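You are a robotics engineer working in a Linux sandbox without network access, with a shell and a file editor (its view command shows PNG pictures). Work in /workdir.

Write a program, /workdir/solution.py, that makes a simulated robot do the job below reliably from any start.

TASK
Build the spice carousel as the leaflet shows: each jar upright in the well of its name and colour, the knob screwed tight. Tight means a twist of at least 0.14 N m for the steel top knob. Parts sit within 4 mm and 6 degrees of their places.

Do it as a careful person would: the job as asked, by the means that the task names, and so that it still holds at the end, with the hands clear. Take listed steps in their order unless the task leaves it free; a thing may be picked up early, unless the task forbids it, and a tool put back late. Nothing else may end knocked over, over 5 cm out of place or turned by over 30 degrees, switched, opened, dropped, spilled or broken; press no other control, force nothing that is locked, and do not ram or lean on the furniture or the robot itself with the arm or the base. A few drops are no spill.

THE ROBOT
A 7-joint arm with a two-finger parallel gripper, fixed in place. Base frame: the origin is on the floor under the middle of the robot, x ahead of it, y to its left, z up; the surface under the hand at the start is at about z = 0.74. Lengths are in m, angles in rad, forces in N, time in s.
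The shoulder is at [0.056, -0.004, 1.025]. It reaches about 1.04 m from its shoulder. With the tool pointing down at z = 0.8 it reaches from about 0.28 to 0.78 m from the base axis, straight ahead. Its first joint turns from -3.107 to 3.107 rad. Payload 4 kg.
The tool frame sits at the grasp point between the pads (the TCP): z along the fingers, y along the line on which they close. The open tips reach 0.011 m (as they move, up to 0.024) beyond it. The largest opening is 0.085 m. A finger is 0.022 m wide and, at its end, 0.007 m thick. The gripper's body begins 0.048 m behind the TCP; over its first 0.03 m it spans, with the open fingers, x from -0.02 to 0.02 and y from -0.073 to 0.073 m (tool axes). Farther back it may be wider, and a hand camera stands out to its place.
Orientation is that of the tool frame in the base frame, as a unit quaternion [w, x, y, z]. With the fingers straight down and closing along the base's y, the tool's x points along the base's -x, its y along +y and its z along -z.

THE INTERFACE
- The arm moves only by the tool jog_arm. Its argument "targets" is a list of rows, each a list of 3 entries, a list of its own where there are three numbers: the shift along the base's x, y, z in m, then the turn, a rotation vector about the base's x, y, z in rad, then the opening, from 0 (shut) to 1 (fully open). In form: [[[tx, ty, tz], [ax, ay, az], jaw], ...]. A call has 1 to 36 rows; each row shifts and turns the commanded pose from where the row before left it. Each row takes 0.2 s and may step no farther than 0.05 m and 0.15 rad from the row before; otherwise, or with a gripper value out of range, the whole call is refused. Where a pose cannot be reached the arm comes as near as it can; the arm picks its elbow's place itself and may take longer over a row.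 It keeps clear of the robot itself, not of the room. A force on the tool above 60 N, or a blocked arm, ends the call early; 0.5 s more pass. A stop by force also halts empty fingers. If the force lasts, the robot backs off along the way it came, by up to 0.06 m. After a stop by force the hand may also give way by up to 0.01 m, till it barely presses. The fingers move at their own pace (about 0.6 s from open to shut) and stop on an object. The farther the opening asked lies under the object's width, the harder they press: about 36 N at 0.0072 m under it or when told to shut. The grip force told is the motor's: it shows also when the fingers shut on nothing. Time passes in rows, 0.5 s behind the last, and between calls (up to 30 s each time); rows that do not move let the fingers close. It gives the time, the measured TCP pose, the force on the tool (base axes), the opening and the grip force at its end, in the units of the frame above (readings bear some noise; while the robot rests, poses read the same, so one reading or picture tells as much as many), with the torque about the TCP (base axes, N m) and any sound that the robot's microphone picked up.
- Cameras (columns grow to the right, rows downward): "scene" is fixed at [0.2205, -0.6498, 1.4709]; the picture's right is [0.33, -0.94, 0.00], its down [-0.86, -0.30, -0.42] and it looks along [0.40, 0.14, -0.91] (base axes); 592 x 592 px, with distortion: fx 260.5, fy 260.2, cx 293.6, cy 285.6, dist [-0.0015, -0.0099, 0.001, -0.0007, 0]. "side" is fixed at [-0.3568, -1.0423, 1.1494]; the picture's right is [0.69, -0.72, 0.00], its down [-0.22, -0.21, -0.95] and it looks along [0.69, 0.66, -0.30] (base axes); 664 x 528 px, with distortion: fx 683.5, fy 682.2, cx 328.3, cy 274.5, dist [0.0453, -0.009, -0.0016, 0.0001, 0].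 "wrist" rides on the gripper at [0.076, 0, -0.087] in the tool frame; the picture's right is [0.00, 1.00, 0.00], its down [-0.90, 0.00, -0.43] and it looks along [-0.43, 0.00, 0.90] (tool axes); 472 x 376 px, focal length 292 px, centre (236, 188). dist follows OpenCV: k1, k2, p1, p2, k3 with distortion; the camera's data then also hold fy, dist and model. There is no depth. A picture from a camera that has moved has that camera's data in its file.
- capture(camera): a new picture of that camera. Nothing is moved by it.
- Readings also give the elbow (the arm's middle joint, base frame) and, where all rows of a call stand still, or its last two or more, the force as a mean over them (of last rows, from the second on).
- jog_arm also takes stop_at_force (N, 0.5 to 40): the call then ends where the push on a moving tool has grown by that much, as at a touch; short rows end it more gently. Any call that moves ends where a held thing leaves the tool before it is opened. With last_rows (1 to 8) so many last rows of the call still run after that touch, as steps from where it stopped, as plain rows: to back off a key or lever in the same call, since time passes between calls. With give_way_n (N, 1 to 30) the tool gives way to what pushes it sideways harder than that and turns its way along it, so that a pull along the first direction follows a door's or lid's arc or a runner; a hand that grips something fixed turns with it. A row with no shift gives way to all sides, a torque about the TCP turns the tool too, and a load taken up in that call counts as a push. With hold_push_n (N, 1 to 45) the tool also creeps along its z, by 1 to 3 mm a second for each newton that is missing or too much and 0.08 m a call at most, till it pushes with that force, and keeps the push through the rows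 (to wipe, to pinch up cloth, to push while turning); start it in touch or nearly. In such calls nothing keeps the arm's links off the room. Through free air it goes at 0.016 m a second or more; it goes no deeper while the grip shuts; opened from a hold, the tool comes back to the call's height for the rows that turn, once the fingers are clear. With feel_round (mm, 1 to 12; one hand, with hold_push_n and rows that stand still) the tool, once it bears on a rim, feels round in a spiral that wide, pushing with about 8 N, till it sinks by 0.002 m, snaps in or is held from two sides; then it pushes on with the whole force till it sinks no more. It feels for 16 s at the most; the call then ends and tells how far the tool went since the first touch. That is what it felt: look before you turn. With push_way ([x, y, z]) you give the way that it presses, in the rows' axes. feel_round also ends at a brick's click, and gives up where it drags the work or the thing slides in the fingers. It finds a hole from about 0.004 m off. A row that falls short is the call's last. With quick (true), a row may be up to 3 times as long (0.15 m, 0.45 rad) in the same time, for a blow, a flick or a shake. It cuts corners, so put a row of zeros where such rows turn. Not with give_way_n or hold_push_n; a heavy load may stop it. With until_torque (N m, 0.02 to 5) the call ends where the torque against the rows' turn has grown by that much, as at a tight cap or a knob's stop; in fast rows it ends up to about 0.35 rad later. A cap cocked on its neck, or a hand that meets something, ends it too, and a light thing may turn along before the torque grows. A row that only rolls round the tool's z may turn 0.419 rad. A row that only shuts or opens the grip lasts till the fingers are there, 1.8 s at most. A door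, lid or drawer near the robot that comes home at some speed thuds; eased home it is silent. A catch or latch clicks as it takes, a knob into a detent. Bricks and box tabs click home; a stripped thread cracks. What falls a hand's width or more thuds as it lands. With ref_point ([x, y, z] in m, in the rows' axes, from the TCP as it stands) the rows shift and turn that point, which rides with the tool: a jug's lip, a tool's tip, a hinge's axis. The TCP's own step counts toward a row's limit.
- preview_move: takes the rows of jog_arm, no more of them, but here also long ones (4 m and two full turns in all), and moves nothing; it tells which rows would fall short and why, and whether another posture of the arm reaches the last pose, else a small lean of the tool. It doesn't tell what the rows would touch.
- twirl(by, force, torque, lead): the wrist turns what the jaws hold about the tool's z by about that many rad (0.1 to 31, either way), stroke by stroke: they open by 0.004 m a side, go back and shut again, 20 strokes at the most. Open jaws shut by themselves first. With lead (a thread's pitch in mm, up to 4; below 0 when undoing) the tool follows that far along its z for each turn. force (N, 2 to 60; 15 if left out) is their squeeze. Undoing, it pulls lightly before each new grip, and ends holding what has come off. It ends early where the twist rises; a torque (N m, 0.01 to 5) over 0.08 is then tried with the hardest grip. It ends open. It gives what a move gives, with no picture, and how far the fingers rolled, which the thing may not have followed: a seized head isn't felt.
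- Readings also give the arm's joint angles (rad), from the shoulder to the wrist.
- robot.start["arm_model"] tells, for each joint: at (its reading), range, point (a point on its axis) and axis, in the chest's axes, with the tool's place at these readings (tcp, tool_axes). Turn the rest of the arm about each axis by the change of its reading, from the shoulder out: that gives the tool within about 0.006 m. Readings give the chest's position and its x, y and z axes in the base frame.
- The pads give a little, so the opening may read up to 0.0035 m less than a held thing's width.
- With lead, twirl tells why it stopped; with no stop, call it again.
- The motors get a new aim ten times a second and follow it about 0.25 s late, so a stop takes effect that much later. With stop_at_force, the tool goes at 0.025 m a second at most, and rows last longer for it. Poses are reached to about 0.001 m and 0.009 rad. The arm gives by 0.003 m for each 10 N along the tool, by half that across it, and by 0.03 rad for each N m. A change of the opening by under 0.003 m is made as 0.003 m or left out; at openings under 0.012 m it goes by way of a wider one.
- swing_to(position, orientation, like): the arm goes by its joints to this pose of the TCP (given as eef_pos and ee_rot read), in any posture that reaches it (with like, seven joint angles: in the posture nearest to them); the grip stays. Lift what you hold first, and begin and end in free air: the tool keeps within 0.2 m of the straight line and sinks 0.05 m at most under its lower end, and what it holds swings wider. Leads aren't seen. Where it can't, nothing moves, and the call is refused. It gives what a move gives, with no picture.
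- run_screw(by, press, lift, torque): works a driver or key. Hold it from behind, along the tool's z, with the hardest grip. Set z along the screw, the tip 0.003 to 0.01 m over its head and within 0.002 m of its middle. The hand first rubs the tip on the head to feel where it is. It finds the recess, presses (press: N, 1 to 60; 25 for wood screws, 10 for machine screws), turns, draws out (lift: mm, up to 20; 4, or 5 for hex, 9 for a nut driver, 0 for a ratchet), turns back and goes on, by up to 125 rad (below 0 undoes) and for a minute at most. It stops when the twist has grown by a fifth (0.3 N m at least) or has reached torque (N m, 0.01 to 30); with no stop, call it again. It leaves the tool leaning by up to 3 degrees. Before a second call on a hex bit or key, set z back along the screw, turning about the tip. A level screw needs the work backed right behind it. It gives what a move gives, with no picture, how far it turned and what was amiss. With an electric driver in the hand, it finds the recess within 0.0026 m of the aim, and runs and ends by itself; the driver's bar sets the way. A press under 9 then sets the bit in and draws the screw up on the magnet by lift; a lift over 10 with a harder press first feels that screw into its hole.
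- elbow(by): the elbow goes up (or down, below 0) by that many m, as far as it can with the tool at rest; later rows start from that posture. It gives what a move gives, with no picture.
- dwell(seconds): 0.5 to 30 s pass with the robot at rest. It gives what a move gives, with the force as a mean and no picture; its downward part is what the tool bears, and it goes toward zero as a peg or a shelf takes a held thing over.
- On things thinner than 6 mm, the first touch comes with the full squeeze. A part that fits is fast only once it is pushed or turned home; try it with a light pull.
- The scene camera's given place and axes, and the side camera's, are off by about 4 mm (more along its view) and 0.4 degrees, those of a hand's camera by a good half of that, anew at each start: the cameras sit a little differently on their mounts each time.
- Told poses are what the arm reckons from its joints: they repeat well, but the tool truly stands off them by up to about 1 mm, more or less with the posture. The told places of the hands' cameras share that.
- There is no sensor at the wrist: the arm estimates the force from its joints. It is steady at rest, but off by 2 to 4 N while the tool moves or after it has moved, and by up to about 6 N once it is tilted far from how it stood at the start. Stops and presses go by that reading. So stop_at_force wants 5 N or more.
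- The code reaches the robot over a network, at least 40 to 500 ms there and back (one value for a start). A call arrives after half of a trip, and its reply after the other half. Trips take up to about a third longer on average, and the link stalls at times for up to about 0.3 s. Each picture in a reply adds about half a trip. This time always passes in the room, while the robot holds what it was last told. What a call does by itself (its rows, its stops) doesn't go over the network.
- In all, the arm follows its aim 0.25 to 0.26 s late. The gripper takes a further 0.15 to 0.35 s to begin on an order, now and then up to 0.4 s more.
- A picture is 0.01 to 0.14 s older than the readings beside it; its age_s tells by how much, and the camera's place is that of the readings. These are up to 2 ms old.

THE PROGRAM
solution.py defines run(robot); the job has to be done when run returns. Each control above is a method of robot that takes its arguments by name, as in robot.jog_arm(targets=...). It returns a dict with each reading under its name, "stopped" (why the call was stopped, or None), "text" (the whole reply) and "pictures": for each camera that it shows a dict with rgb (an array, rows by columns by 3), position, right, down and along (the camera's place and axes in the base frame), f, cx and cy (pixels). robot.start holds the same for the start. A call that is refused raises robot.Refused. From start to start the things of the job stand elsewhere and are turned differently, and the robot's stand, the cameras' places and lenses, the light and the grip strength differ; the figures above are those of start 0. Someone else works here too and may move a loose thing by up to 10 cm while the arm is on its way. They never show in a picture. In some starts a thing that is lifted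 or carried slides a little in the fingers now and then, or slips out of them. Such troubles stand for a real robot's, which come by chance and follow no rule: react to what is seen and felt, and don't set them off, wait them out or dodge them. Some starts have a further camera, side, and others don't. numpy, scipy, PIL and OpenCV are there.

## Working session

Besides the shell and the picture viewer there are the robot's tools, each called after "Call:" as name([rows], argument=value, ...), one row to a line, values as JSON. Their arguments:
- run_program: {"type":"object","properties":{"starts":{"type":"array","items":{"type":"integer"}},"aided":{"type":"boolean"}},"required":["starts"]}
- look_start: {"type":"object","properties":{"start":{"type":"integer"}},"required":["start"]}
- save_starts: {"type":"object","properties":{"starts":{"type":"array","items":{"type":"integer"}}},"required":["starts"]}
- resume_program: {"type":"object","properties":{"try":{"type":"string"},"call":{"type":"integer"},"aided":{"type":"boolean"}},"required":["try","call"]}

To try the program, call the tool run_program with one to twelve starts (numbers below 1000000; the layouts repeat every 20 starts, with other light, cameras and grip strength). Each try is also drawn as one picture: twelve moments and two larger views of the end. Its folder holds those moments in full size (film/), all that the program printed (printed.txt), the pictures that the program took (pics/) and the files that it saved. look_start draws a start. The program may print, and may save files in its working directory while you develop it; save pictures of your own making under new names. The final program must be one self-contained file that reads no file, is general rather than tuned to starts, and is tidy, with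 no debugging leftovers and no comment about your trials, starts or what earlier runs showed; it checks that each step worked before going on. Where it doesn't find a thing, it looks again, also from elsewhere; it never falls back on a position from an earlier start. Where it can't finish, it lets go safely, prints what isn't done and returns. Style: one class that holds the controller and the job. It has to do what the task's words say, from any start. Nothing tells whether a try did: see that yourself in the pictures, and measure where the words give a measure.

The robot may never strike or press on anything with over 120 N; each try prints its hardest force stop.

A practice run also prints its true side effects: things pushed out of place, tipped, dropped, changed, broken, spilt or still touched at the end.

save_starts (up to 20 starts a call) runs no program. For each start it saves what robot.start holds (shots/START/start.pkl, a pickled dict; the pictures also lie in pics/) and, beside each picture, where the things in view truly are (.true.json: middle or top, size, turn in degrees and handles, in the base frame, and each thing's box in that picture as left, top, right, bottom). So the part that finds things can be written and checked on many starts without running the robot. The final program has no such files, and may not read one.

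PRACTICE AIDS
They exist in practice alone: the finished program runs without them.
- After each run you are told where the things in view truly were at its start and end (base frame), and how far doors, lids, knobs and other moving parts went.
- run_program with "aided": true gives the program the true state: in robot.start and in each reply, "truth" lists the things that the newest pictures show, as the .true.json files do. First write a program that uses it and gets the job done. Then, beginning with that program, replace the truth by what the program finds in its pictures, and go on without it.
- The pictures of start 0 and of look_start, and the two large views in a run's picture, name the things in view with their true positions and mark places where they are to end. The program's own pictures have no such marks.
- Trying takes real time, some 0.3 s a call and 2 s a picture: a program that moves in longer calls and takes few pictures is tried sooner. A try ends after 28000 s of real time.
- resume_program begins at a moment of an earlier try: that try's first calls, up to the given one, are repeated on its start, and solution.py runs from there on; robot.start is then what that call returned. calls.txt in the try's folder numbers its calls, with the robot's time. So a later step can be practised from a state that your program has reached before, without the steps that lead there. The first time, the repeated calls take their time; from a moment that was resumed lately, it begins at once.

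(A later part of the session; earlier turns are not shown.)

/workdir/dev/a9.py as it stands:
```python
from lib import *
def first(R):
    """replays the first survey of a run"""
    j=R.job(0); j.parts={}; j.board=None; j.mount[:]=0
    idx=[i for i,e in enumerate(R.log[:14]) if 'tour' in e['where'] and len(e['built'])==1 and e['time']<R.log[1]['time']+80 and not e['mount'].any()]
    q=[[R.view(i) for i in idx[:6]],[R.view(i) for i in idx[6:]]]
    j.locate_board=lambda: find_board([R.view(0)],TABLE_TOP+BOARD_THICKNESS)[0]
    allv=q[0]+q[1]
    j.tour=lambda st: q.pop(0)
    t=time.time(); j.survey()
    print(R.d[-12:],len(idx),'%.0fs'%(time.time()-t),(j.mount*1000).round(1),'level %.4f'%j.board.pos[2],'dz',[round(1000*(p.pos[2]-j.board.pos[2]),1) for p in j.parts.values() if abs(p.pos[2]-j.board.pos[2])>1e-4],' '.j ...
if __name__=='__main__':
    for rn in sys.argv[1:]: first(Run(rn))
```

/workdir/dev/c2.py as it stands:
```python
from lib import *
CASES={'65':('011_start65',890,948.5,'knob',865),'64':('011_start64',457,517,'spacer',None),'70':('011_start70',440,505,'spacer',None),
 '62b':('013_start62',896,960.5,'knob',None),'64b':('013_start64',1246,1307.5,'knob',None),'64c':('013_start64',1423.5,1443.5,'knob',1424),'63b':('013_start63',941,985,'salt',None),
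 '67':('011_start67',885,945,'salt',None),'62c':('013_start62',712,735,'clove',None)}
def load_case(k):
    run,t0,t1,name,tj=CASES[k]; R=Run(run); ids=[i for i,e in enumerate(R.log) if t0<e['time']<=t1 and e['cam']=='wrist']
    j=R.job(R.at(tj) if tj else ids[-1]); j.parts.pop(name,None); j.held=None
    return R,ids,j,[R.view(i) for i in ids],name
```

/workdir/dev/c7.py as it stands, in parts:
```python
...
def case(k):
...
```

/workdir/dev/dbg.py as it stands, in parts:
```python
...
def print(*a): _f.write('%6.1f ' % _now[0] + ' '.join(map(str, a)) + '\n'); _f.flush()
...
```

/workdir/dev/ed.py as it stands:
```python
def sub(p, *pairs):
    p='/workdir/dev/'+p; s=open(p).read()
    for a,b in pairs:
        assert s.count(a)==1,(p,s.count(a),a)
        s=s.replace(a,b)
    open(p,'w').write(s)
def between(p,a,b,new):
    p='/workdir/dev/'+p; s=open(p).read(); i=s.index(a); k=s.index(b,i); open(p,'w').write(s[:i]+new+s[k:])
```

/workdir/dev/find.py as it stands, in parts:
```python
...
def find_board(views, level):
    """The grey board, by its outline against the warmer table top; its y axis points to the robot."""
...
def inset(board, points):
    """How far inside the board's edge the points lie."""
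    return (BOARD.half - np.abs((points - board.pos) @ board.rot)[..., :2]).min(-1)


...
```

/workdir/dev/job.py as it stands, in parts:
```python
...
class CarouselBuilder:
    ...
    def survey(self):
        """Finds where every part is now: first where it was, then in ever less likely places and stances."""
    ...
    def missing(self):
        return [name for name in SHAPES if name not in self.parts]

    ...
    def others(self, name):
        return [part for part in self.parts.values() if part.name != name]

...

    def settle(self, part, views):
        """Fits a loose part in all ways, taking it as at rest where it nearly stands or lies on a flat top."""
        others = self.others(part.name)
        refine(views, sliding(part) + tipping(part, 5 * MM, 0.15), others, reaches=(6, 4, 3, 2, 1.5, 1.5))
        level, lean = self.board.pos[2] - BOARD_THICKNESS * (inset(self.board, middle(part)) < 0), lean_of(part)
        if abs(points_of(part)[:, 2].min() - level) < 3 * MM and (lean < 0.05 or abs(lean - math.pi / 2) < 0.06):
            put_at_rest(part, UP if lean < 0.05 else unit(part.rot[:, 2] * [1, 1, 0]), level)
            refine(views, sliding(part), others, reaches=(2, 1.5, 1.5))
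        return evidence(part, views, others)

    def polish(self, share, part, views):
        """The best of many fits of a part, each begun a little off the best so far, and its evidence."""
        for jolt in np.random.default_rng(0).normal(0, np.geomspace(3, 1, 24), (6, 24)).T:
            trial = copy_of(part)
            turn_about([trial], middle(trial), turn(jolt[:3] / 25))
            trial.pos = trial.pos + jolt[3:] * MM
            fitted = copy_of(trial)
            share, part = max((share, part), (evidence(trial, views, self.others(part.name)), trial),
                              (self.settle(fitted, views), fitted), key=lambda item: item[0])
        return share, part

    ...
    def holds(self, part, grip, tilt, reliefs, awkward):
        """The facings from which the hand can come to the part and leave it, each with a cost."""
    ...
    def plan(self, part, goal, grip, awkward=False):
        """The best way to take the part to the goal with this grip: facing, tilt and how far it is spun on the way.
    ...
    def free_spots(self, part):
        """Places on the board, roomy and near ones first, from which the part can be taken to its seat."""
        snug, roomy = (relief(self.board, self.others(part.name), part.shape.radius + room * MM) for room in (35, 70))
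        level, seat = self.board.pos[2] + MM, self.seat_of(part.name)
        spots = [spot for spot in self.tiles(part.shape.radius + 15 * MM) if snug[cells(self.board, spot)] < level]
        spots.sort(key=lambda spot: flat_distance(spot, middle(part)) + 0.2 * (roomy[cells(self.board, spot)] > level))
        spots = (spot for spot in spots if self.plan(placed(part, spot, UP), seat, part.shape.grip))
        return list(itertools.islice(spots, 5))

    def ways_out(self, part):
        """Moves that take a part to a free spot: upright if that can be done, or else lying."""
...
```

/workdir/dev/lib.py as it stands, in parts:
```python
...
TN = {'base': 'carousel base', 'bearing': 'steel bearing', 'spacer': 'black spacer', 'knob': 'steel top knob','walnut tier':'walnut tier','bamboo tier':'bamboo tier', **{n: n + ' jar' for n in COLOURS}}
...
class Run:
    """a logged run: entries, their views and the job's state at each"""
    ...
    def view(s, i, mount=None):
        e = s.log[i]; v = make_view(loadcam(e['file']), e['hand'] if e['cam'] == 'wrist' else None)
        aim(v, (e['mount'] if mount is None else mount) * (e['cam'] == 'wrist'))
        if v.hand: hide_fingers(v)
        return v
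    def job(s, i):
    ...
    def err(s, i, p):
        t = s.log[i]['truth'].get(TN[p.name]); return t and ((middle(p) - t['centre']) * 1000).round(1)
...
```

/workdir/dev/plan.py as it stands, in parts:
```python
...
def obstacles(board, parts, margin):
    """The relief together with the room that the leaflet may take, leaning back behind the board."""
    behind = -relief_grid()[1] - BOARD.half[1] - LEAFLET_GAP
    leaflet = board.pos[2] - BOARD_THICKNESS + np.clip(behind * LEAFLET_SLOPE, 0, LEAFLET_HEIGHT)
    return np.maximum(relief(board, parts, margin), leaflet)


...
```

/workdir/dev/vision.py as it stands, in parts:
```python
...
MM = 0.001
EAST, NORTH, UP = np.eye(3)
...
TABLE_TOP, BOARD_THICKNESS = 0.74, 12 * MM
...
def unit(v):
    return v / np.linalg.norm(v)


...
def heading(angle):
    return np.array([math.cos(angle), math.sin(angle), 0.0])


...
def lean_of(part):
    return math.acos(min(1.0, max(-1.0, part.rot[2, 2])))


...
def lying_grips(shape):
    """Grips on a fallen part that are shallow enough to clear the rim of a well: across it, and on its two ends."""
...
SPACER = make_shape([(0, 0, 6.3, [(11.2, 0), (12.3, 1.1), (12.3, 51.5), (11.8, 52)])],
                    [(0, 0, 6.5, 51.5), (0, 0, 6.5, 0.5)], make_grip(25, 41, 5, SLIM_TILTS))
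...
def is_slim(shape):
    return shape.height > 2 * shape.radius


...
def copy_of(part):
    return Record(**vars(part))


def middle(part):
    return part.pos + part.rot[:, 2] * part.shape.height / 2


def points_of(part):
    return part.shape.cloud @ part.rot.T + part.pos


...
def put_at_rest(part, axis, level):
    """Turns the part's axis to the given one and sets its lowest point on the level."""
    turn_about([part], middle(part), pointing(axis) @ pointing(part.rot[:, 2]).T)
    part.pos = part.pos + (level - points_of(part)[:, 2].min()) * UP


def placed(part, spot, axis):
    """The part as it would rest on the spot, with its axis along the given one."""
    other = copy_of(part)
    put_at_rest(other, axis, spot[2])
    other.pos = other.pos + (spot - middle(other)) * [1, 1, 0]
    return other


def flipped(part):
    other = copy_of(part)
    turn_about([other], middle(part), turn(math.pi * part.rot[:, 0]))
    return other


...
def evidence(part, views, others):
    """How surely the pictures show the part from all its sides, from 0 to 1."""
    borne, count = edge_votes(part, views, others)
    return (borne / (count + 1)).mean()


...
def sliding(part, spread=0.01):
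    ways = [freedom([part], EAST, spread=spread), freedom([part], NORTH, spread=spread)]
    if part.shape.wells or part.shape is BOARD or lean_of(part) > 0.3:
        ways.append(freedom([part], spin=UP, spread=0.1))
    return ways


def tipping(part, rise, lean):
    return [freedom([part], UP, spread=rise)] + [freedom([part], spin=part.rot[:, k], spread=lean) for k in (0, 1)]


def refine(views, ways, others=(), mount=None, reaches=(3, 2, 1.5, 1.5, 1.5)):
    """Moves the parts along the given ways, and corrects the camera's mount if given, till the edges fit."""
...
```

```bash
cd /workdir/dev; python3 - <<'EOF'
from ed import *
between('job.py','    def ways_out(','    # ------------------------------------------------------------ handling','''    def ways_out(self, part):
        """Moves that take a part to a free spot: upright if that can be done, or else lying ready to be stood up."""
        spots, lying = self.free_spots(part), lean_of(part) > 0.9 and is_slim(part.shape)
        either_way_up = (part, flipped(part)) if lying and part.shape is SPACER else (part,)
        for awkward, spot, loose in itertools.product((False, True), spots, either_way_up):
            yield loose, placed(loose, spot, UP), part.shape.grip, awkward
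        if lying:
            beds = ((placed(part, spot, heading(k * math.pi / 4)), spot) for spot in spots for k in range(8))
            beds = (bed for bed, spot in beds if self.plan(bed, placed(bed, spot, UP), part.shape.grip))
            for awkward, bed, grip in itertools.product((False, True), itertools.islice(beds, 6),
                                                        lying_grips(part.shape)):
                yield part, bed, grip, awkward

''')
EOF
cd /workdir; python3 dev/c11.py 62c >/dev/null; (timeout 575 python3 dev/c7.py 65 62b 62c 61 62 63 > /tmp/a.txt 2>&1 &); timeout 575 python3 dev/c7.py 64b 67 64 66 68 70 > /tmp/b.txt 2>&1; sleep 20; cat /tmp/a.txt /tmp/b.txt
```

```text
65 knob [-0.047  0.007  0.126] 1.58 14
    cannot knob 7s
    aside thyme side tilt 0 moved 161 8s
    aside knob side tilt 1.3 moved 152 4s
    install thyme
    aside knob side tilt 1.15 moved 0 1s
    install knob
  -> True
62b knob [-0.159  0.003  0.022] 3.12 14
    aside knob side tilt -2.2 moved 38 3s
    aside knob side tilt 1.15 moved 0 1s
    install knob
  -> True
62c clove [0.132 0.108 0.029] 3.13 11
    cannot clove 10s
    the hand can't get at the clove
  -> False
61 salt [-0.056 -0.102  0.02 ] 1.57 12
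    aside salt ends tilt -1.5707963267948966 moved 84 8s
    aside salt side tilt 1.15 moved 0 4s
    install salt
  -> True
62 knob [-0.03  -0.002  0.135] 0.0 14
    cannot knob 4s
    aside juniper side tilt 0 moved 133 6s
    aside knob side tilt 0 moved 167 2s
    install juniper
    install knob
  -> True
63 spacer [-0.032  0.005  0.052] 0.01 8
    cannot spacer 9s
    aside chili side tilt 0 moved 165 7s
    aside spacer side tilt 0.2 moved 212 6s
    install chili
    install spacer
  -> True
64b knob [-0.031 -0.007  0.135] 0.96 14
    cannot knob 6s
    aside juniper side tilt 0 moved 129 7s
    aside knob side tilt 1.3 moved 164 3s
    install juniper
    aside knob side tilt 1.15 moved 0 1s
    install knob
  -> True
67 salt [ 0.055 -0.01   0.138] 1.91 12
    cannot salt 9s
    aside clove side tilt 0 moved 130 6s
    aside salt side tilt -0.7 moved 213 5s
    install clove
    install salt
  -> True
64 spacer [-0.024 -0.01   0.044] 1.36 8
    cannot spacer 10s
    aside cayenne side tilt 0 moved 235 7s
    cannot spacer 10s
    aside chili side tilt 0 moved 206 6s
    cannot spacer 10s
    aside turmeric side tilt 0 moved 351 6s
    aside spacer ends tilt 1.5707963267948966 moved 322 9s
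    install chili
    install cayenne
    install turmeric
    aside spacer side tilt 0.9 moved 0 5s
    install spacer
  -> True
66 spacer [-0.164 -0.013  0.012] 1.57 8
    aside spacer side tilt 1.5707963267948966 moved 270 11s
    aside spacer side tilt 1.15 moved 0 7s
    install spacer
  -> True
68 spacer [-0.032  0.006  0.053] 0.22 8
    cannot spacer 9s
    aside chili side tilt 0 moved 166 7s
    aside spacer side tilt 0 moved 214 7s
    install chili
    install spacer
  -> True
70 spacer [-0.055  0.012  0.041] 1.7 8
    cannot spacer 13s
    aside chili side tilt 0 moved 161 8s
    aside spacer side tilt 1.3 moved 221 10s
    install chili
    aside spacer side tilt 0.9 moved 0 6s
    install spacer
  -> True
```

```bash
cd /workdir; cat > dev/c15.py <<'EOF'
from c7 import *
j,name=case(sys.argv[1]); p=j.parts[name]; print(p.pos,inset(j.board,p.pos),(p.pos-j.board.pos)@j.board.rot,{n:((q.pos-j.board.pos)@j.board.rot).round(2) for n,q in j.parts.items() if n not in j.built or n=='base'})
reliefs=[obstacles(j.board,j.others(name),m*MM) for m in (2,5,9)]
for grip in lying_grips(p.shape):
    print(grip,[(t,list(j.holds(p,grip,t,reliefs,False)),list(j.holds(p,grip,t,reliefs,True))) for t in grip.tilts])
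W=[w for w in j.ways_out(p) if not w[3] and lean_of(w[1])>1]
for part,goal,grip,awk in W:
    if grip.tilts[-1]<-2: print(goal.pos,goal.rot[:,2],[(t,list(j.holds(goal,grip,t,reliefs,False))) for t in grip.tilts if t<-1.8])
EOF
python3 dev/c15.py 62c
```

```text
[ 0.5807 -0.347   0.8115] 0.10586960088944983 [ 0.1687 -0.0541  0.0576] {'base': array([-0.  , -0.04,  0.  ]), 'juniper': array([-0.4 ,  0.06,  0.  ]), 'salt': array([-0.4 , -0.02,  0.  ]), 'knob': array([-0.17,  0.1 ,  0.  ]), 'clove': array([ 0.17, -0.05,  0.06])}
namespace(width=np.float64(0.03970825688073394), height=np.float64(0.037700000000000004), depth=np.float64(0.008854128440366971), aside=0.0, tilts=(1.5707963267948966, 1.3, 1.85, -2.2), roll=0.0) [(1.5707963267948966, [], []), (1.3, [], []), (1.85, [], []), (-2.2, [0, 1, 2, 34, 35], [0, 1, 2, 30, 31, 32, 33, 34, 35])]
namespace(width=np.float64(0.03970825688073394), height=np.float64(0.05104), depth=np.float64(0.008854128440366971), aside=0.0, tilts=(1.5707963267948966, 1.3, 1.0), roll=0.0) [(1.5707963267948966, [], []), (1.3, [], []), (1.0, [], [])]
namespace(width=np.float64(0.039495412844036695), height=np.float64(0.0087), depth=np.float64(0.008747706422018347), aside=0.0, tilts=(-1.85, -2.15), roll=0.0) [(-1.85, [], []), (-2.15, [0, 1, 2, 34, 35], [0, 1, 2, 30, 31, 32, 33, 34, 35])]
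namespace(width=np.float64(0.058), height=np.float64(0.029), depth=0.001, aside=0.0, tilts=(1.5707963267948966, -1.5707963267948966), roll=1.5707963267948966) [(1.5707963267948966, [], []), (-1.5707963267948966, [], [])]
[ 0.5727 -0.3468  0.7737] [0.7071 0.7071 0.    ] [(-2.2, [])]
[ 0.5727 -0.3468  0.7737] [0.7071 0.7071 0.    ] [(-1.85, []), (-2.15, [])]
[ 0.5932 -0.3553  0.7737] [0. 1. 0.] [(-2.2, [])]
[ 0.5932 -0.3553  0.7737] [0. 1. 0.] [(-1.85, []), (-2.15, [])]
[ 0.6137 -0.3468  0.7737] [-0.7071  0.7071  0.    ] [(-2.2, [])]
[ 0.6137 -0.3468  0.7737] [-0.7071  0.7071  0.    ] [(-1.85, []), (-2.15, [])]
[ 0.6061 -0.3813  0.7737] [0.7071 0.7071 0.    ] [(-2.2, [])]
[ 0.6061 -0.3813  0.7737] [0.7071 0.7071 0.    ] [(-1.85, []), (-2.15, [])]
[ 0.6266 -0.3898  0.7737] [0. 1. 0.] [(-2.2, [])]
[ 0.6266 -0.3898  0.7737] [0. 1. 0.] [(-1.85, []), (-2.15, [])]
[ 0.6471 -0.3813  0.7737] [-0.7071  0.7071  0.    ] [(-2.2, [])]
[ 0.6471 -0.3813  0.7737] [-0.7071  0.7071  0.    ] [(-1.85, []), (-2.15, [])]
```

```bash
cd /workdir/dev; python3 - <<'EOF'
from ed import *
between('job.py','            beds = ((placed','    # ------------------------------------------------------------ handling','''            beds = [(placed(part, spot, heading(k * math.pi / 4)), spot) for spot in spots for k in range(8)]
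            beds = [bed for bed, spot in beds if self.plan(bed, placed(bed, spot, UP), part.shape.grip)]
            for awkward, choice in ((False, beds), (True, beds[::4])):
                for bed, grip in itertools.product(choice, lying_grips(part.shape)):
                    yield part, bed, grip, awkward

''')
EOF
cd /workdir; (timeout 575 python3 dev/c7.py 62c 61 65 > /tmp/a.txt 2>&1 &); timeout 575 python3 dev/c7.py 62b 64 > /tmp/b.txt 2>&1; sleep 20; cat /tmp/a.txt /tmp/b.txt
```

```text
62c clove [0.132 0.108 0.029] 3.13 11
    cannot clove 18s
    the hand can't get at the clove
  -> False
61 salt [-0.056 -0.102  0.02 ] 1.57 12
    aside salt ends tilt -1.5707963267948966 moved 84 12s
    aside salt side tilt 1.15 moved 0 5s
    install salt
  -> True
65 knob [-0.047  0.007  0.126] 1.58 14
    cannot knob 20s
    aside thyme side tilt 0 moved 161 8s
    aside knob side tilt 1.3 moved 152 10s
    install thyme
    aside knob side tilt 1.15 moved 0 2s
    install knob
  -> True
62b knob [-0.159  0.003  0.022] 3.12 14
    aside knob side tilt -2.2 moved 38 8s
    aside knob side tilt 1.15 moved 0 1s
    install knob
  -> True
64 spacer [-0.024 -0.01   0.044] 1.36 8
    cannot spacer 27s
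    aside cayenne side tilt 0 moved 235 8s
    cannot spacer 28s
    aside chili side tilt 0 moved 206 8s
    aside spacer side tilt 1.0 moved 126 29s
    install chili
    install cayenne
    aside spacer side tilt 1.15 moved 192 6s
    install spacer
  -> True
```

```bash
cd /workdir; sed -i 's/return list(itertools.islice(spots, 5))/return list(itertools.islice(spots, 10))/; s/(True, beds\[::4\])/(True, beds[::7])/' dev/job.py; (timeout 575 python3 dev/c7.py 62c 63b > /tmp/a.txt 2>&1 &); timeout 575 python3 dev/c7.py 65 > /tmp/b.txt 2>&1; sleep 30; cat /tmp/a.txt /tmp/b.txt
```

```text
62c clove [0.132 0.108 0.029] 3.13 11
    aside clove side tilt -2.2 moved 89 29s
    aside clove side tilt 1.15 moved 0 11s
    install clove
  -> True
63b salt [ 0.001 -0.114  0.02 ] 1.57 12
    cannot salt 34s
    the hand can't get at the salt
  -> False
65 knob [-0.047  0.007  0.126] 1.58 14
    cannot knob 34s
    aside thyme side tilt 0 moved 161 13s
    aside knob side tilt 1.3 moved 152 16s
    install thyme
    aside knob side tilt 1.15 moved 0 2s
    install knob
  -> True
```

```bash
cd /workdir; ls -d runs/*/log.pkl | cut -d/ -f2 | tr '\n' ' '; cat > dev/c16.py <<'EOF'
from a9 import *
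import traceback
for rn in sys.argv[1:]:
    try:
        R=Run(rn)
        j=R.job(0); j.parts={}; j.board=None; j.mount[:]=0
        idx=[i for i,e in enumerate(R.log[:14]) if 'tour' in e['where'] and len(e['built'])==1 and e['time']<R.log[1]['time']+80 and not e['mount'].any()]
        q=[[R.view(i) for i in idx[:6]],[R.view(i) for i in idx[6:]]]; allv=q[0]+q[1]
        j.locate_board=lambda: find_board([R.view(0)],TABLE_TOP+BOARD_THICKNESS)[0]
        j.tour=lambda st: q.pop(0)
        t=time.time(); j.survey()
        errs=[R.err(idx[-1],p) for p in j.parts.values()]
        ev=sorted((round(evidence(p,allv,j.others(n)),2),n) for n,p in j.parts.items())
        print(rn,len(idx),'%.0fs'%(time.time()-t),'maxerr',max(np.abs(e[:2]).max() for e in errs if e is not None) if errs[0] is not None else None,'maxlean %.2f'%max(lean_of(p) for p in j.parts.values()),[(n,float(e)) for e,n in ev[:3]],flush=True)
    except Exception as e: print(rn,'FAILED',repr(e),j.missing(),flush=True)
EOF
(timeout 570 python3 dev/c16.py 011_start60 011_start61 011_start62 011_start63 011_start64 011_start65 011_start66 011_start67 011_start68 011_start70 > /tmp/a.txt 2>&1 &); timeout 570 python3 dev/c16.py $(ls -d runs/009*/log.pkl runs/010*/log.pkl runs/008*/log.pkl | cut -d/ -f2) > /tmp/b.txt 2>&1; sleep 15; cat /tmp/a.txt /tmp/b.txt
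```

```text
007_start16 007_start3 008_start24 008_start25 008_start26 008_start28 008_start29 008_start30 008_start31 008_start32 009_start41 009_start42 009_start44 009_start45 009_start47 009_start48 009_start49 009_start51 009_start53 009_start55 009_start57 009_start58 010_start49 011_start60 011_start61 011_start62 011_start63 011_start64 011_start65 011_start66 011_start67 011_start68 011_start70 013_start61 013_start62 013_start63 013_start64 013_start65 013_start66 013_start68 013_start70 
Still running in the background as job /tmp/bash_jobs.1000/695f2af37b94 (pid 6543).
```

```bash
sleep 20; cat /tmp/a.txt /tmp/b.txt
```

```text
011_start60 11 30s maxerr 1.9 maxlean 0.00 [('bearing', 0.67), ('salt', 0.69), ('knob', 0.71)]
011_start61 11 29s maxerr 1.2 maxlean 0.00 [('bearing', 0.66), ('knob', 0.71), ('walnut tier', 0.77)]
011_start62 11 28s maxerr 1.8 maxlean 0.00 [('knob', 0.58), ('bearing', 0.63), ('salt', 0.63)]
011_start63 11 30s maxerr 0.6 maxlean 0.00 [('bearing', 0.71), ('knob', 0.75), ('walnut tier', 0.77)]
011_start64 11 32s maxerr 2.0 maxlean 0.00 [('knob', 0.7), ('bamboo tier', 0.73), ('walnut tier', 0.73)]
011_start65 11 28s maxerr 0.7 maxlean 0.00 [('bearing', 0.71), ('knob', 0.74), ('bamboo tier', 0.78)]
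011_start66 11 28s maxerr 1.1 maxlean 0.00 [('bearing', 0.71), ('knob', 0.71), ('bamboo tier', 0.75)]
011_start67 11 33s maxerr 1.1 maxlean 0.00 [('knob', 0.71), ('bearing', 0.74), ('walnut tier', 0.79)]
011_start68 11 27s maxerr 1.0 maxlean 0.00 [('bearing', 0.73), ('salt', 0.76), ('knob', 0.77)]
011_start70 11 29s maxerr 1.0 maxlean 0.17 [('bearing', 0.68), ('knob', 0.73), ('bamboo tier', 0.79)]
008_start24 11 28s maxerr 1.1 maxlean 0.00 [('bearing', 0.69), ('knob', 0.69), ('walnut tier', 0.72)]
008_start25 11 28s maxerr 0.9 maxlean 0.00 [('bearing', 0.76), ('knob', 0.81), ('walnut tier', 0.81)]
008_start26 11 28s maxerr 1.2 maxlean 0.00 [('knob', 0.68), ('salt', 0.68), ('walnut tier', 0.68)]
008_start28 11 30s maxerr 1.0 maxlean 0.00 [('bearing', 0.76), ('knob', 0.76), ('salt', 0.76)]
008_start29 11 34s maxerr 1.0 maxlean 0.00 [('bearing', 0.71), ('salt', 0.73), ('knob', 0.74)]
008_start30 11 29s maxerr 1.7 maxlean 0.00 [('salt', 0.63), ('turmeric', 0.69), ('bamboo tier', 0.74)]
008_start31 11 28s maxerr 1.0 maxlean 0.00 [('bearing', 0.73), ('salt', 0.73), ('knob', 0.75)]
008_start32 11 33s maxerr 0.9 maxlean 0.00 [('salt', 0.7), ('knob', 0.73), ('walnut tier', 0.73)]
009_start41 11 28s maxerr 1.1 maxlean 0.00 [('bearing', 0.69), ('knob', 0.74), ('bamboo tier', 0.81)]
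009_start42 11 30s maxerr 1.3 maxlean 0.00 [('salt', 0.71), ('knob', 0.75), ('turmeric', 0.75)]
009_start44 11 26s maxerr 1.0 maxlean 0.00 [('salt', 0.65), ('knob', 0.69), ('walnut tier', 0.69)]
009_start45 11 29s maxerr 1.4 maxlean 0.00 [('bearing', 0.69), ('knob', 0.71), ('bamboo tier', 0.79)]
009_start47 11 26s maxerr 0.8 maxlean 0.00 [('bearing', 0.75), ('knob', 0.76), ('bamboo tier', 0.82)]
009_start48 11 27s maxerr 0.7 maxlean 0.00 [('bearing', 0.72), ('knob', 0.75), ('salt', 0.78)]
009_start49 11 28s maxerr 0.7 maxlean 0.00 [('bearing', 0.73), ('knob', 0.76), ('walnut tier', 0.79)]
009_start51 11 28s maxerr 1.0 maxlean 0.00 [('knob', 0.69), ('pepper', 0.7), ('salt', 0.7)]
009_start53 11 28s maxerr 1.9 maxlean 0.00 [('knob', 0.63), ('salt', 0.64), ('pepper', 0.69)]
009_start55 11 27s maxerr 1.3 maxlean 0.00 [('salt', 0.63), ('knob', 0.69), ('walnut tier', 0.72)]
009_start57 11 28s maxerr 1.1 maxlean 0.00 [('bearing', 0.71), ('knob', 0.71), ('walnut tier', 0.73)]
```

```bash
cd /workdir; cat dev/c10.py; cat > /tmp/x.py <<'EOF'
import sys; sys.path.insert(0,'/workdir/dev')
from a9 import *
R=Run('011_start70'); j=R.job(0); j.parts={}; j.board=None; j.mount[:]=0
idx=[i for i,e in enumerate(R.log[:14]) if 'tour' in e['where'] and len(e['built'])==1 and e['time']<R.log[1]['time']+80 and not e['mount'].any()]
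q=[[R.view(i) for i in idx[:6]],[R.view(i) for i in idx[6:]]]; allv=q[0]+q[1]
j.locate_board=lambda: find_board([R.view(0)],TABLE_TOP+BOARD_THICKNESS)[0]; j.tour=lambda st: q.pop(0); j.survey()
for n,p in j.parts.items(): print(n,round(lean_of(p),2),R.err(idx[-1],p),R.log[idx[-1]]['truth'][TN[n]]['tilt'],round(evidence(p,allv,j.others(n)),2))
EOF
python3 /tmp/x.py
```

```text
from lib import *
def lettering(jar, views, others):
    face = square(10*MM, 1.5*MM) + 59*MM*UP
    face = face @ jar.rot.T + jar.pos
    out=[]
    for view in views:
        colours = open_colours(view, face, [*others, jar])
        if len(colours)==len(face) and unit(view.pos-face[0])@jar.rot[:,2]>0.5:
            b=colours.mean(1).reshape(13,13); 
            out.append(np.abs(b-cv2.GaussianBlur(b,(0,0),1.7)).mean())
    return out
res={}
runs=sorted(glob.glob('runs/00[89]_*')+glob.glob('runs/011_*'))
for d in runs:
    R=Run(d); i=next(i for i,e in enumerate(R.log) if 'pick' in e['where']); j=R.job(i)
    views=[R.view(k,j.mount) for k in range(1,7)]
    row=[]
    for n in COLOURS:
        l=lettering(j.parts[n],views,j.others(n)); res.setdefault(n,[]).append((np.median(l) if l else np.nan,len(l)))
for n,v in res.items(): v=np.array(v); print(n,np.sort(v[:,0])[[0,1,2,len(v)//2,-1]].round(1),v[:,1].min())
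for run,name in (('011_start67','salt'),('013_start62','clove')):
    R=Run(run); ids=[i for i,e in enumerate(R.log) if e['cam']=='wrist' and e['truth'].get(TN[name],{}).get('tilt',0)>150 and name in e['parts'] and not e['held']]
    out=[]
    for i in ids[:40]:
        j=R.job(i); 
        if np.linalg.norm(middle(j.parts[name])-R.log[i]['truth'][TN[name]]['centre'])<0.004: out+=lettering(j.parts[name],[R.view(i)],j.others(name))
    print(run,name,np.round(out,1))
base 0.0 [ 0.2 -1.   1. ] 0 0.85
walnut tier 0.0 [ 0.8 -0.5  1.2] 0 0.8
bamboo tier 0.0 [ 0.7 -0.4  1.2] 0 0.79
spacer 0.0 [ 0.  -0.5  1.5] 0 0.89
clove 0.0 [-0.1 -1.   1.5] 0 0.84
thyme 0.0 [ 0.3 -0.9  1.5] 0 0.83
pepper 0.0 [0.4 0.  1.5] 0 0.84
chili 0.0 [ 0.6 -0.   1.5] 0 0.83
salt 0.0 [ 0.2 -0.6  1.5] 0 0.89
sumac 0.0 [ 0.1 -0.2  1.5] 0 0.82
cayenne 0.0 [ 0.1 -0.1  1.5] 0 0.83
juniper 0.0 [-0.1 -0.6  1.5] 0 0.86
turmeric 0.0 [ 0.4 -0.1  1.5] 0 0.81
knob 0.0 [ 1.  -0.6  1.6] 0 0.73
bearing 0.17 [0.5 0.3 3.5] 0 0.68
```

```bash
cd /workdir/dev; python3 - <<'EOF'
from ed import *
between('job.py','    def settle(','    def polish(','''    def settle(self, part, views):
        """Fits a loose part in all ways and gives its evidence; on a flat top it rests unless it plainly leans."""
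        others = self.others(part.name)
        refine(views, sliding(part) + tipping(part, 5 * MM, 0.15), others, reaches=(6, 4, 3, 2, 1.5, 1.5))
        level, axis = self.board.pos[2] - BOARD_THICKNESS * (inset(self.board, middle(part)) < 0), part.rot[:, 2]
        share, rest_axis = evidence(part, views, others), unit(axis * (UP if abs(axis[2]) > 0.7 else 1 - UP))
        slant = np.linalg.norm(axis - rest_axis)
        if abs(points_of(part)[:, 2].min() - level) < 3 * MM and slant < 0.25:
            resting = copy_of(part)
            put_at_rest(resting, rest_axis, level)
            refine(views, sliding(resting), others, reaches=(3, 2, 1.5, 1.5))
            resting_share = evidence(resting, views, others)
            if slant < 0.05 or resting_share > share - 0.08:
                part.pos, part.rot, share = resting.pos, resting.rot, resting_share
        return share

''')
EOF
cd /workdir; python3 /tmp/x.py | tail -3 & python3 dev/c10.py; wait
```

```text
chili [ 7.6  9.3 10.8 14.  20.7] 2.0
cayenne [5.1 5.3 5.3 6.6 9.1] 2.0
turmeric [ 5.7  6.6  6.9  8.  10.9] 2.0
sumac [10.3 10.6 11.8 13.9 17.3] 2.0
pepper [15.  15.5 16.8 19.4 25.4] 2.0
thyme [10.2 10.3 10.5 14.4 16.8] 2.0
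juniper [11.8 11.8 12.2 14.6 16.1] 2.0
salt [ 8.4 10.  10.1 14.4 27.9] 2.0
clove [12.3 13.4 13.7 16.1 18.3] 2.0
011_start67 salt [0.9 0.6 0.8 1.1 1.1 1.6 1.  1.  0.5 1. ]
013_start62 clove [1.4 1.7 1.9 1.5 5.  1.6 2.  1.3 1.6 3.5 1.7 1.9 1.5]
turmeric 0.0 [ 0.4 -0.1  1.5] 0 0.81
knob 0.0 [ 1.  -0.6  1.6] 0 0.73
bearing 0.0 [-0.2 -0.4  2. ] 0 0.72
```

```bash
cd /workdir; cat dev/mk.sh dev/sum.sh dev/f.sh; dev/mk.sh dev/dbg.py dev/inj.py
```

```text
#!/bin/bash
cd /workdir; cat dev/vision.py dev/find.py dev/plan.py dev/job.py "$@" > solution.py; python -m py_compile solution.py && wc -l solution.py
#!/bin/bash
for d in /workdir/runs/$1*; do echo "=== ${d##*/}"; grep -h "INJECT drop\|Setback\|built and\|Not done\|Traceback" $d/out.txt | sed 's/ at \[/ [/; s/Setback: //; s/INJECT //' | awk '{t=$1; $1=""; if ($0!=p) printf "%s%s%s", (NR>1?"; ":""), t, $0; else printf " +"; p=$0}' | sed 's/ slipped out of the fingers/ slip/g; s/ post \[[^]]*\]//g; s/ the / /g' | cut -c1-900; echo; done
#!/bin/bash
awk -v a=$2 -v b=$3 '$1>=a && $1<=b' /workdir/runs/$1/out.txt | sed 's/stopped in row//; s/the force on the tool changed.*/FORCE/; s/ ([0-9.]*s)$//' | cut -c1-${4:-170}
1644 solution.py
```

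Call:
run_program(starts=[62,64,67,71,72,73], aided=true)

```text
start 62: the program ran to its end; ended at 1826 s after 567 calls; force stops 0; side effects: sc sleeve on the floor; picture: runs/014_start62/film.png
truly, at the start (base frame, m): carousel base middle [0.447, -0.454, 0.829], turned -136.0 degrees; steel bearing middle [0.429, -0.277, 0.756], turned -136.0 degrees; chili jar middle [0.728, -0.279, 0.781], turned -150.0 degrees; cayenne jar middle [0.61, -0.157, 0.781], turned -127.0 degrees; turmeric jar middle [0.721, -0.168, 0.781], turned -116.0 degrees; sumac jar middle [0.662, -0.107, 0.781], turned -142.0 degrees; pepper jar middle [0.669, -0.218, 0.781], turned -133.0 degrees; walnut tier middle [0.582, -0.323, 0.768], turned -136.0 degrees; thyme jar middle [0.204, -0.669, 0.781], turned -150.0 degrees; juniper jar middle [0.093, -0.657, 0.781], turned -127.0 degrees; salt jar middle [0.152, -0.719, 0.781], turned -116.0 degrees; clove jar middle [0.144, -0.607, 0.781], turned -142.0 degrees; bamboo tier middle [0.312, -0.585, 0.768], turned -136.0 degrees; black spacer middle [0.292, -0.416, 0.778], turned -136.0 degrees; steel top knob middle [0.231, -0.468, 0.776], turned -136.0 degrees; wide grey board middle [0.419, -0.425, 0.746], turned -136.0 degrees
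truly, at the end (base frame, m): carousel base middle [0.447, -0.454, 0.829], turned -136.0 degrees; steel bearing middle [0.447, -0.455, 0.77], turned -135.0 degrees; chili jar middle [0.728, -0.279, 0.781], turned -150.0 degrees; cayenne jar middle [0.61, -0.157, 0.781], turned -127.0 degrees; turmeric jar middle [0.721, -0.168, 0.781], turned -116.0 degrees; sumac jar middle [0.662, -0.107, 0.781], turned -142.0 degrees; pepper jar middle [0.669, -0.218, 0.781], turned -133.0 degrees; walnut tier middle [0.371, -0.398, 0.781], turned -34.0 degrees; thyme jar middle [0.204, -0.669, 0.781], turned -150.0 degrees; juniper jar middle [0.093, -0.658, 0.781], turned -127.0 degrees; salt jar middle [0.152, -0.719, 0.781], turned -116.0 degrees; clove jar middle [0.144, -0.607, 0.781], turned -142.0 degrees; bamboo tier middle [0.312, -0.585, 0.768], turned -136.0 degrees; black spacer middle [0.451, 0.61, 0.013], turned 109.0 degrees; steel top knob middle [0.216, -0.489, 0.776], turned -136.0 degrees

start 64: the program ran to its end; ended at 1390 s after 646 calls; force stops 0; side effects: none; picture: runs/014_start64/film.png
truly, at the start (base frame, m): carousel base middle [0.451, -0.426, 0.829], turned -134.0 degrees; steel bearing middle [0.428, -0.249, 0.756], turned -134.0 degrees; chili jar middle [0.728, -0.243, 0.781], turned -148.0 degrees; cayenne jar middle [0.606, -0.124, 0.781], turned -125.0 degrees; turmeric jar middle [0.718, -0.132, 0.781], turned -114.0 degrees; sumac jar middle [0.657, -0.073, 0.781], turned -140.0 degrees; pepper jar middle [0.667, -0.184, 0.781], turned -131.0 degrees; walnut tier middle [0.583, -0.291, 0.768], turned -134.0 degrees; thyme jar middle [0.214, -0.647, 0.781], turned -148.0 degrees; juniper jar middle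 [0.103, -0.639, 0.781], turned -125.0 degrees; salt jar middle [0.164, -0.699, 0.781], turned -114.0 degrees; clove jar middle [0.154, -0.588, 0.781], turned -140.0 degrees; bamboo tier middle [0.32, -0.56, 0.768], turned -134.0 degrees; black spacer middle [0.296, -0.392, 0.778], turned -134.0 degrees; steel top knob middle [0.236, -0.446, 0.776], turned -134.0 degrees; wide grey board middle [0.423, -0.398, 0.746], turned -134.0 degrees
truly, at the end (base frame, m): carousel base middle [0.452, -0.426, 0.829], turned -134.0 degrees; steel bearing middle [0.451, -0.426, 0.77], turned -133.0 degrees; chili jar middle [0.407, -0.385, 0.808], turned -146.0 degrees; cayenne jar middle [0.399, -0.455, 0.808], turned -123.0 degrees; turmeric jar middle [0.462, -0.485, 0.808], turned -111.0 degrees; sumac jar middle [0.51, -0.434, 0.808], turned -138.0 degrees; pepper jar middle [0.477, -0.373, 0.808], turned -138.0 degrees; walnut tier middle [0.452, -0.426, 0.791], turned -133.0 degrees; thyme jar middle [0.408, -0.386, 0.892], turned -149.0 degrees; juniper jar middle [0.413, -0.47, 0.892], turned -128.0 degrees; salt jar middle [0.497, -0.465, 0.892], turned -117.0 degrees; clove jar middle [0.491, -0.38, 0.892], turned 8.0 degrees; bamboo tier middle [0.452, -0.426, 0.875], turned -131.0 degrees; black spacer middle [0.452, -0.426, 0.833], turned -134.0 degrees; steel top knob middle [0.452, -0.426, 0.917], turned -141.0 degrees

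start 67: the program ran to its end; ended at 1332 s after 599 calls; force stops 0; side effects: none; picture: runs/014_start67/film.png
truly, at the start (base frame, m): carousel base middle [0.432, -0.46, 0.829], turned -136.0 degrees; steel bearing middle [0.414, -0.283, 0.756], turned -136.0 degrees; chili jar middle [0.714, -0.286, 0.781], turned -150.0 degrees; cayenne jar middle [0.596, -0.163, 0.781], turned -127.0 degrees; turmeric jar middle [0.706, -0.175, 0.781], turned -116.0 degrees; sumac jar middle [0.647, -0.113, 0.781], turned -142.0 degrees; pepper jar middle [0.655, -0.225, 0.781], turned -133.0 degrees; walnut tier middle [0.567, -0.33, 0.768], turned -136.0 degrees; thyme jar middle [0.188, -0.674, 0.781], turned -150.0 degrees; juniper jar middle [0.077, -0.663, 0.781], turned -127.0 degrees; salt jar middle [0.136, -0.724, 0.781], turned -116.0 degrees; clove jar middle [0.129, -0.613, 0.781], turned -142.0 degrees; bamboo tier middle [0.296, -0.591, 0.768], turned -136.0 degrees; black spacer middle [0.277, -0.422, 0.778], turned -136.0 degrees; steel top knob middle [0.216, -0.474, 0.776], turned -136.0 degrees; wide grey board middle [0.404, -0.432, 0.746], turned -136.0 degrees
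truly, at the end (base frame, m): carousel base middle [0.432, -0.46, 0.829], turned -136.0 degrees; steel bearing middle [0.431, -0.461, 0.77], turned -135.0 degrees; chili jar middle [0.39, -0.418, 0.808], turned -144.0 degrees; cayenne jar middle [0.378, -0.487, 0.808], turned -170.0 degrees; turmeric jar middle [0.44, -0.52, 0.808], turned -116.0 degrees; sumac jar middle [0.492, -0.471, 0.808], turned -142.0 degrees; pepper jar middle [0.459, -0.408, 0.808], turned -133.0 degrees; walnut tier middle [0.432, -0.461, 0.791], turned -136.0 degrees; thyme jar middle [0.387, -0.42, 0.892], turned -152.0 degrees; juniper jar middle [0.391, -0.504, 0.892], turned -130.0 degrees; salt jar middle [0.475, -0.501, 0.892], turned -118.0 degrees; clove jar middle [0.471, -0.416, 0.892], turned -142.0 degrees; bamboo tier middle [0.431, -0.46, 0.875], turned -132.0 degrees; black spacer middle [0.432, -0.461, 0.833], turned -145.0 degrees; steel top knob middle [0.432, -0.46, 0.917], turned -134.0 degrees

start 71: the program ran to its end; ended at 1605 s after 613 calls; force stops 0; side effects: sc juniper was dropped, not set down; sc lower was dropped, not set down; sc thyme was dropped, not set down; picture: runs/014_start71/film.png
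truly, at the start (base frame, m): carousel base middle [0.434, -0.444, 0.829], turned -135.0 degrees; steel bearing middle [0.412, -0.267, 0.756], turned -135.0 degrees; chili jar middle [0.712, -0.263, 0.781], turned -149.0 degrees; cayenne jar middle [0.591, -0.144, 0.781], turned -126.0 degrees; turmeric jar middle [0.702, -0.152, 0.781], turned -115.0 degrees; sumac jar middle [0.642, -0.093, 0.781], turned -141.0 degrees; pepper jar middle [0.652, -0.204, 0.781], turned -132.0 degrees; walnut tier middle [0.567, -0.311, 0.768], turned -135.0 degrees; thyme jar middle [0.195, -0.663, 0.781], turned -149.0 degrees; juniper jar middle [0.084, -0.654, 0.781], turned -126.0 degrees; salt jar middle [0.144, -0.714, 0.781], turned -115.0 degrees; clove jar middle [0.135, -0.603, 0.781], turned -141.0 degrees; bamboo tier middle [0.302, -0.577, 0.768], turned -135.0 degrees; black spacer middle [0.278, -0.409, 0.778], turned -135.0 degrees; steel top knob middle [0.218, -0.462, 0.776], turned -135.0 degrees
truly, at the end (base frame, m): carousel base middle [0.434, -0.444, 0.829], turned -135.0 degrees; steel bearing middle [0.434, -0.444, 0.77], turned -135.0 degrees; chili jar middle [0.393, -0.401, 0.808], turned -148.0 degrees; cayenne jar middle [0.38, -0.471, 0.808], turned -126.0 degrees; turmeric jar middle [0.443, -0.504, 0.808], turned -115.0 degrees; sumac jar middle [0.494, -0.455, 0.808], turned -141.0 degrees; pepper jar middle [0.463, -0.39, 0.808], turned -130.0 degrees; walnut tier middle [0.434, -0.444, 0.791], turned -136.0 degrees; thyme jar middle [0.393, -0.401, 0.892], turned -156.0 degrees; juniper jar middle [0.448, -0.657, 0.76], turned -29.0 degrees; salt jar middle [0.477, -0.486, 0.892], turned -110.0 degrees; clove jar middle [0.478, -0.401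, 0.891], turned -136.0 degrees; bamboo tier middle [0.434, -0.444, 0.875], turned -136.0 degrees; black spacer middle [0.434, -0.444, 0.833], turned -135.0 degrees; steel top knob middle [0.218, -0.462, 0.776], turned -135.0 degrees

start 72: the program ran to its end; ended at 2516 s after 944 calls; force stops 0; side effects: none; picture: runs/014_start72/film.png
truly, at the start (base frame, m): carousel base middle [0.445, -0.454, 0.829], turned -132.0 degrees; steel bearing middle [0.415, -0.278, 0.756], turned -132.0 degrees; chili jar middle [0.714, -0.261, 0.781], turned -146.0 degrees; cayenne jar middle [0.588, -0.147, 0.781], turned -123.0 degrees; turmeric jar middle [0.7, -0.151, 0.781], turned -112.0 degrees; sumac jar middle [0.637, -0.093, 0.781], turned -138.0 degrees; pepper jar middle [0.651, -0.204, 0.781], turned -129.0 degrees; walnut tier middle [0.571, -0.315, 0.768], turned -132.0 degrees; thyme jar middle [0.216, -0.684, 0.781], turned -146.0 degrees; juniper jar middle [0.104, -0.68, 0.781], turned -123.0 degrees; salt jar middle [0.167, -0.737, 0.781], turned -112.0 degrees; clove jar middle [0.153, -0.627, 0.781], turned -138.0 degrees; bamboo tier middle [0.318, -0.593, 0.768], turned -132.0 degrees; black spacer middle [0.287, -0.426, 0.778], turned -132.0 degrees; steel top knob middle [0.23, -0.482, 0.776], turned -132.0 degrees; wide grey board middle [0.415, -0.427, 0.746], turned -132.0 degrees
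truly, at the end (base frame, m): carousel base middle [0.445, -0.454, 0.829], turned -132.0 degrees; steel bearing middle [0.444, -0.454, 0.77], turned -132.0 degrees; chili jar middle [0.402, -0.413, 0.808], turned -142.0 degrees; cayenne jar middle [0.392, -0.483, 0.808], turned -118.0 degrees; turmeric jar middle [0.456, -0.512, 0.808], turned -105.0 degrees; sumac jar middle [0.504, -0.46, 0.808], turned -130.0 degrees; pepper jar middle [0.47, -0.399, 0.808], turned -136.0 degrees; walnut tier middle [0.445, -0.454, 0.791], turned -133.0 degrees; thyme jar middle [0.349, -0.394, 0.772], turned -118.0 degrees; juniper jar middle [0.104, -0.68, 0.781], turned -123.0 degrees; salt jar middle [0.167, -0.737, 0.781], turned -112.0 degrees; clove jar middle [0.153, -0.627, 0.781], turned -138.0 degrees; bamboo tier middle [0.445, -0.454, 0.875], turned -136.0 degrees; black spacer middle [0.445, -0.453, 0.833], turned -136.0 degrees; steel top knob middle [0.23, -0.482, 0.776], turned -132.0 degrees; herb rub tin middle [0.921, 0.161, 0.752], turned -124.0 degrees

start 73: the program ran to its end; ended at 1390 s after 656 calls; force stops 0; side effects: none; picture: runs/014_start73/film.png
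truly, at the start (base frame, m): carousel base middle [0.448, -0.45, 0.829], turned -133.0 degrees; steel bearing middle [0.42, -0.274, 0.756], turned -133.0 degrees; chili jar middle [0.72, -0.261, 0.781], turned -147.0 degrees; cayenne jar middle [0.596, -0.145, 0.781], turned -124.0 degrees; turmeric jar middle [0.707, -0.15, 0.781], turned -113.0 degrees; sumac jar middle [0.645, -0.092, 0.781], turned -139.0 degrees; pepper jar middle [0.658, -0.203, 0.781], turned -130.0 degrees; walnut tier middle [0.576, -0.312, 0.768], turned -133.0 degrees; thyme jar middle [0.215, -0.676, 0.781], turned -147.0 degrees; juniper jar middle [0.104, -0.671, 0.781], turned -124.0 degrees; salt jar middle [0.166, -0.729, 0.781], turned -113.0 degrees; clove jar middle [0.153, -0.618, 0.781], turned -139.0 degrees; bamboo tier middle [0.319, -0.587, 0.768], turned -133.0 degrees; black spacer middle [0.291, -0.42, 0.778], turned -133.0 degrees; steel top knob middle [0.233, -0.475, 0.776], turned -133.0 degrees; wide grey board middle [0.418, -0.422, 0.746], turned -133.0 degrees
truly, at the end (base frame, m): carousel base middle [0.448, -0.45, 0.829], turned -133.0 degrees; steel bearing middle [0.447, -0.45, 0.77], turned -133.0 degrees; chili jar middle [0.404, -0.41, 0.808], turned -145.0 degrees; cayenne jar middle [0.396, -0.478, 0.808], turned -120.0 degrees; turmeric jar middle [0.459, -0.508, 0.808], turned -110.0 degrees; sumac jar middle [0.507, -0.458, 0.808], turned -136.0 degrees; pepper jar middle [0.473, -0.397, 0.808], turned -134.0 degrees; walnut tier middle [0.448, -0.45, 0.791], turned -134.0 degrees; thyme jar middle [0.407, -0.406, 0.892], turned -153.0 degrees; juniper jar middle [0.406, -0.491, 0.892], turned -120.0 degrees; salt jar middle [0.491, -0.492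, 0.892], turned -41.0 degrees; clove jar middle [0.491, -0.406, 0.892], turned -142.0 degrees; bamboo tier middle [0.448, -0.45, 0.875], turned -135.0 degrees; black spacer middle [0.447, -0.45, 0.833], turned -141.0 degrees; steel top knob middle [0.448, -0.45, 0.917], turned -129.0 degrees
```

```bash
cd /workdir; dev/sum.sh 014
```

```text
=== 014_start62
156.8 chili has been moved; 244.4 drop walnut tier [ 0.457 -0.45 0.926]; 247.8 walnut tier slip; 430.1 not to be found: spacer + + + + + + + + + +; 1826.2 Not done: walnut tier, chili, cayenne, turmeric, sumac, pepper, spacer, bamboo tier, thyme, juniper, salt, clove, knob

=== 014_start64
143.9 drop walnut tier [ 0.51 -0.375 0.925]; 147.2 walnut tier slip; 249.5 drop pepper [ 0.512 -0.339 0.81 ]; 252.6 pepper slip; 592.7 fingers didn't close on clove; 647.5 drop clove [ 0.505 -0.354 0.894]; 650.5 clove slip; 956.8 drop knob [ 0.419 -0.43 0.925]; 960.1 knob slip; 1389.8 The carousel is built and knob is tight.

=== 014_start67
154.2 drop walnut tier [ 0.514 -0.387 0.925]; 157.2 walnut tier slip; 275.6 chili has been moved; 327.7 drop cayenne [ 0.346 -0.457 0.81 ]; 330.9 cayenne slip; 661.2 drop spacer [ 0.318 -0.437 0.926]; 664.4 spacer slip; 945.6 drop knob [ 0.339 -0.492 0.942]; 948.6 knob slip; 1331.8 The carousel is built and knob is tight.

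=== 014_start71
169.6 drop walnut tier [ 0.516 -0.369 0.926]; 172.9 walnut tier slip; 582.1 drop thyme [ 0.345 -0.368 0.894]; 585.7 thyme slip; 769.4 drop juniper [ 0.349 -0.538 0.896]; 773.1 juniper slip; 873.8 hand can't get at juniper + + + + + + + + + + +; 1604.5 Not done: juniper, knob

=== 014_start72
271.8 cayenne slip; 357.4 turmeric slip; 437.2 sumac slip; 522.0 drop spacer [ 0.382 -0.448 0.926]; 525.5 spacer slip +; 913.2 drop thyme [ 0.375 -0.403 0.894]; 916.2 thyme slip; 1019.8 not to be found: thyme + + + + + + + + +; 2377.5 thyme has been moved; 2482.2 not to be found: thyme; 2516.3 Not done: thyme, juniper, salt, clove, knob

=== 014_start73
189.9 pepper slip; 234.1 drop pepper [ 0.516 -0.348 0.811]; 237.1 pepper slip; 346.3 cayenne slip; 500.6 drop spacer [ 0.342 -0.437 0.927]; 503.6 spacer slip; 586.0 drop bamboo tier [ 0.421 -0.485 0.927]; 589.4 bamboo tier slip +; 802.7 drop salt [ 0.438 -0.543 0.897]; 805.8 salt slip +; 1390.2 The carousel is built and knob is tight.
```

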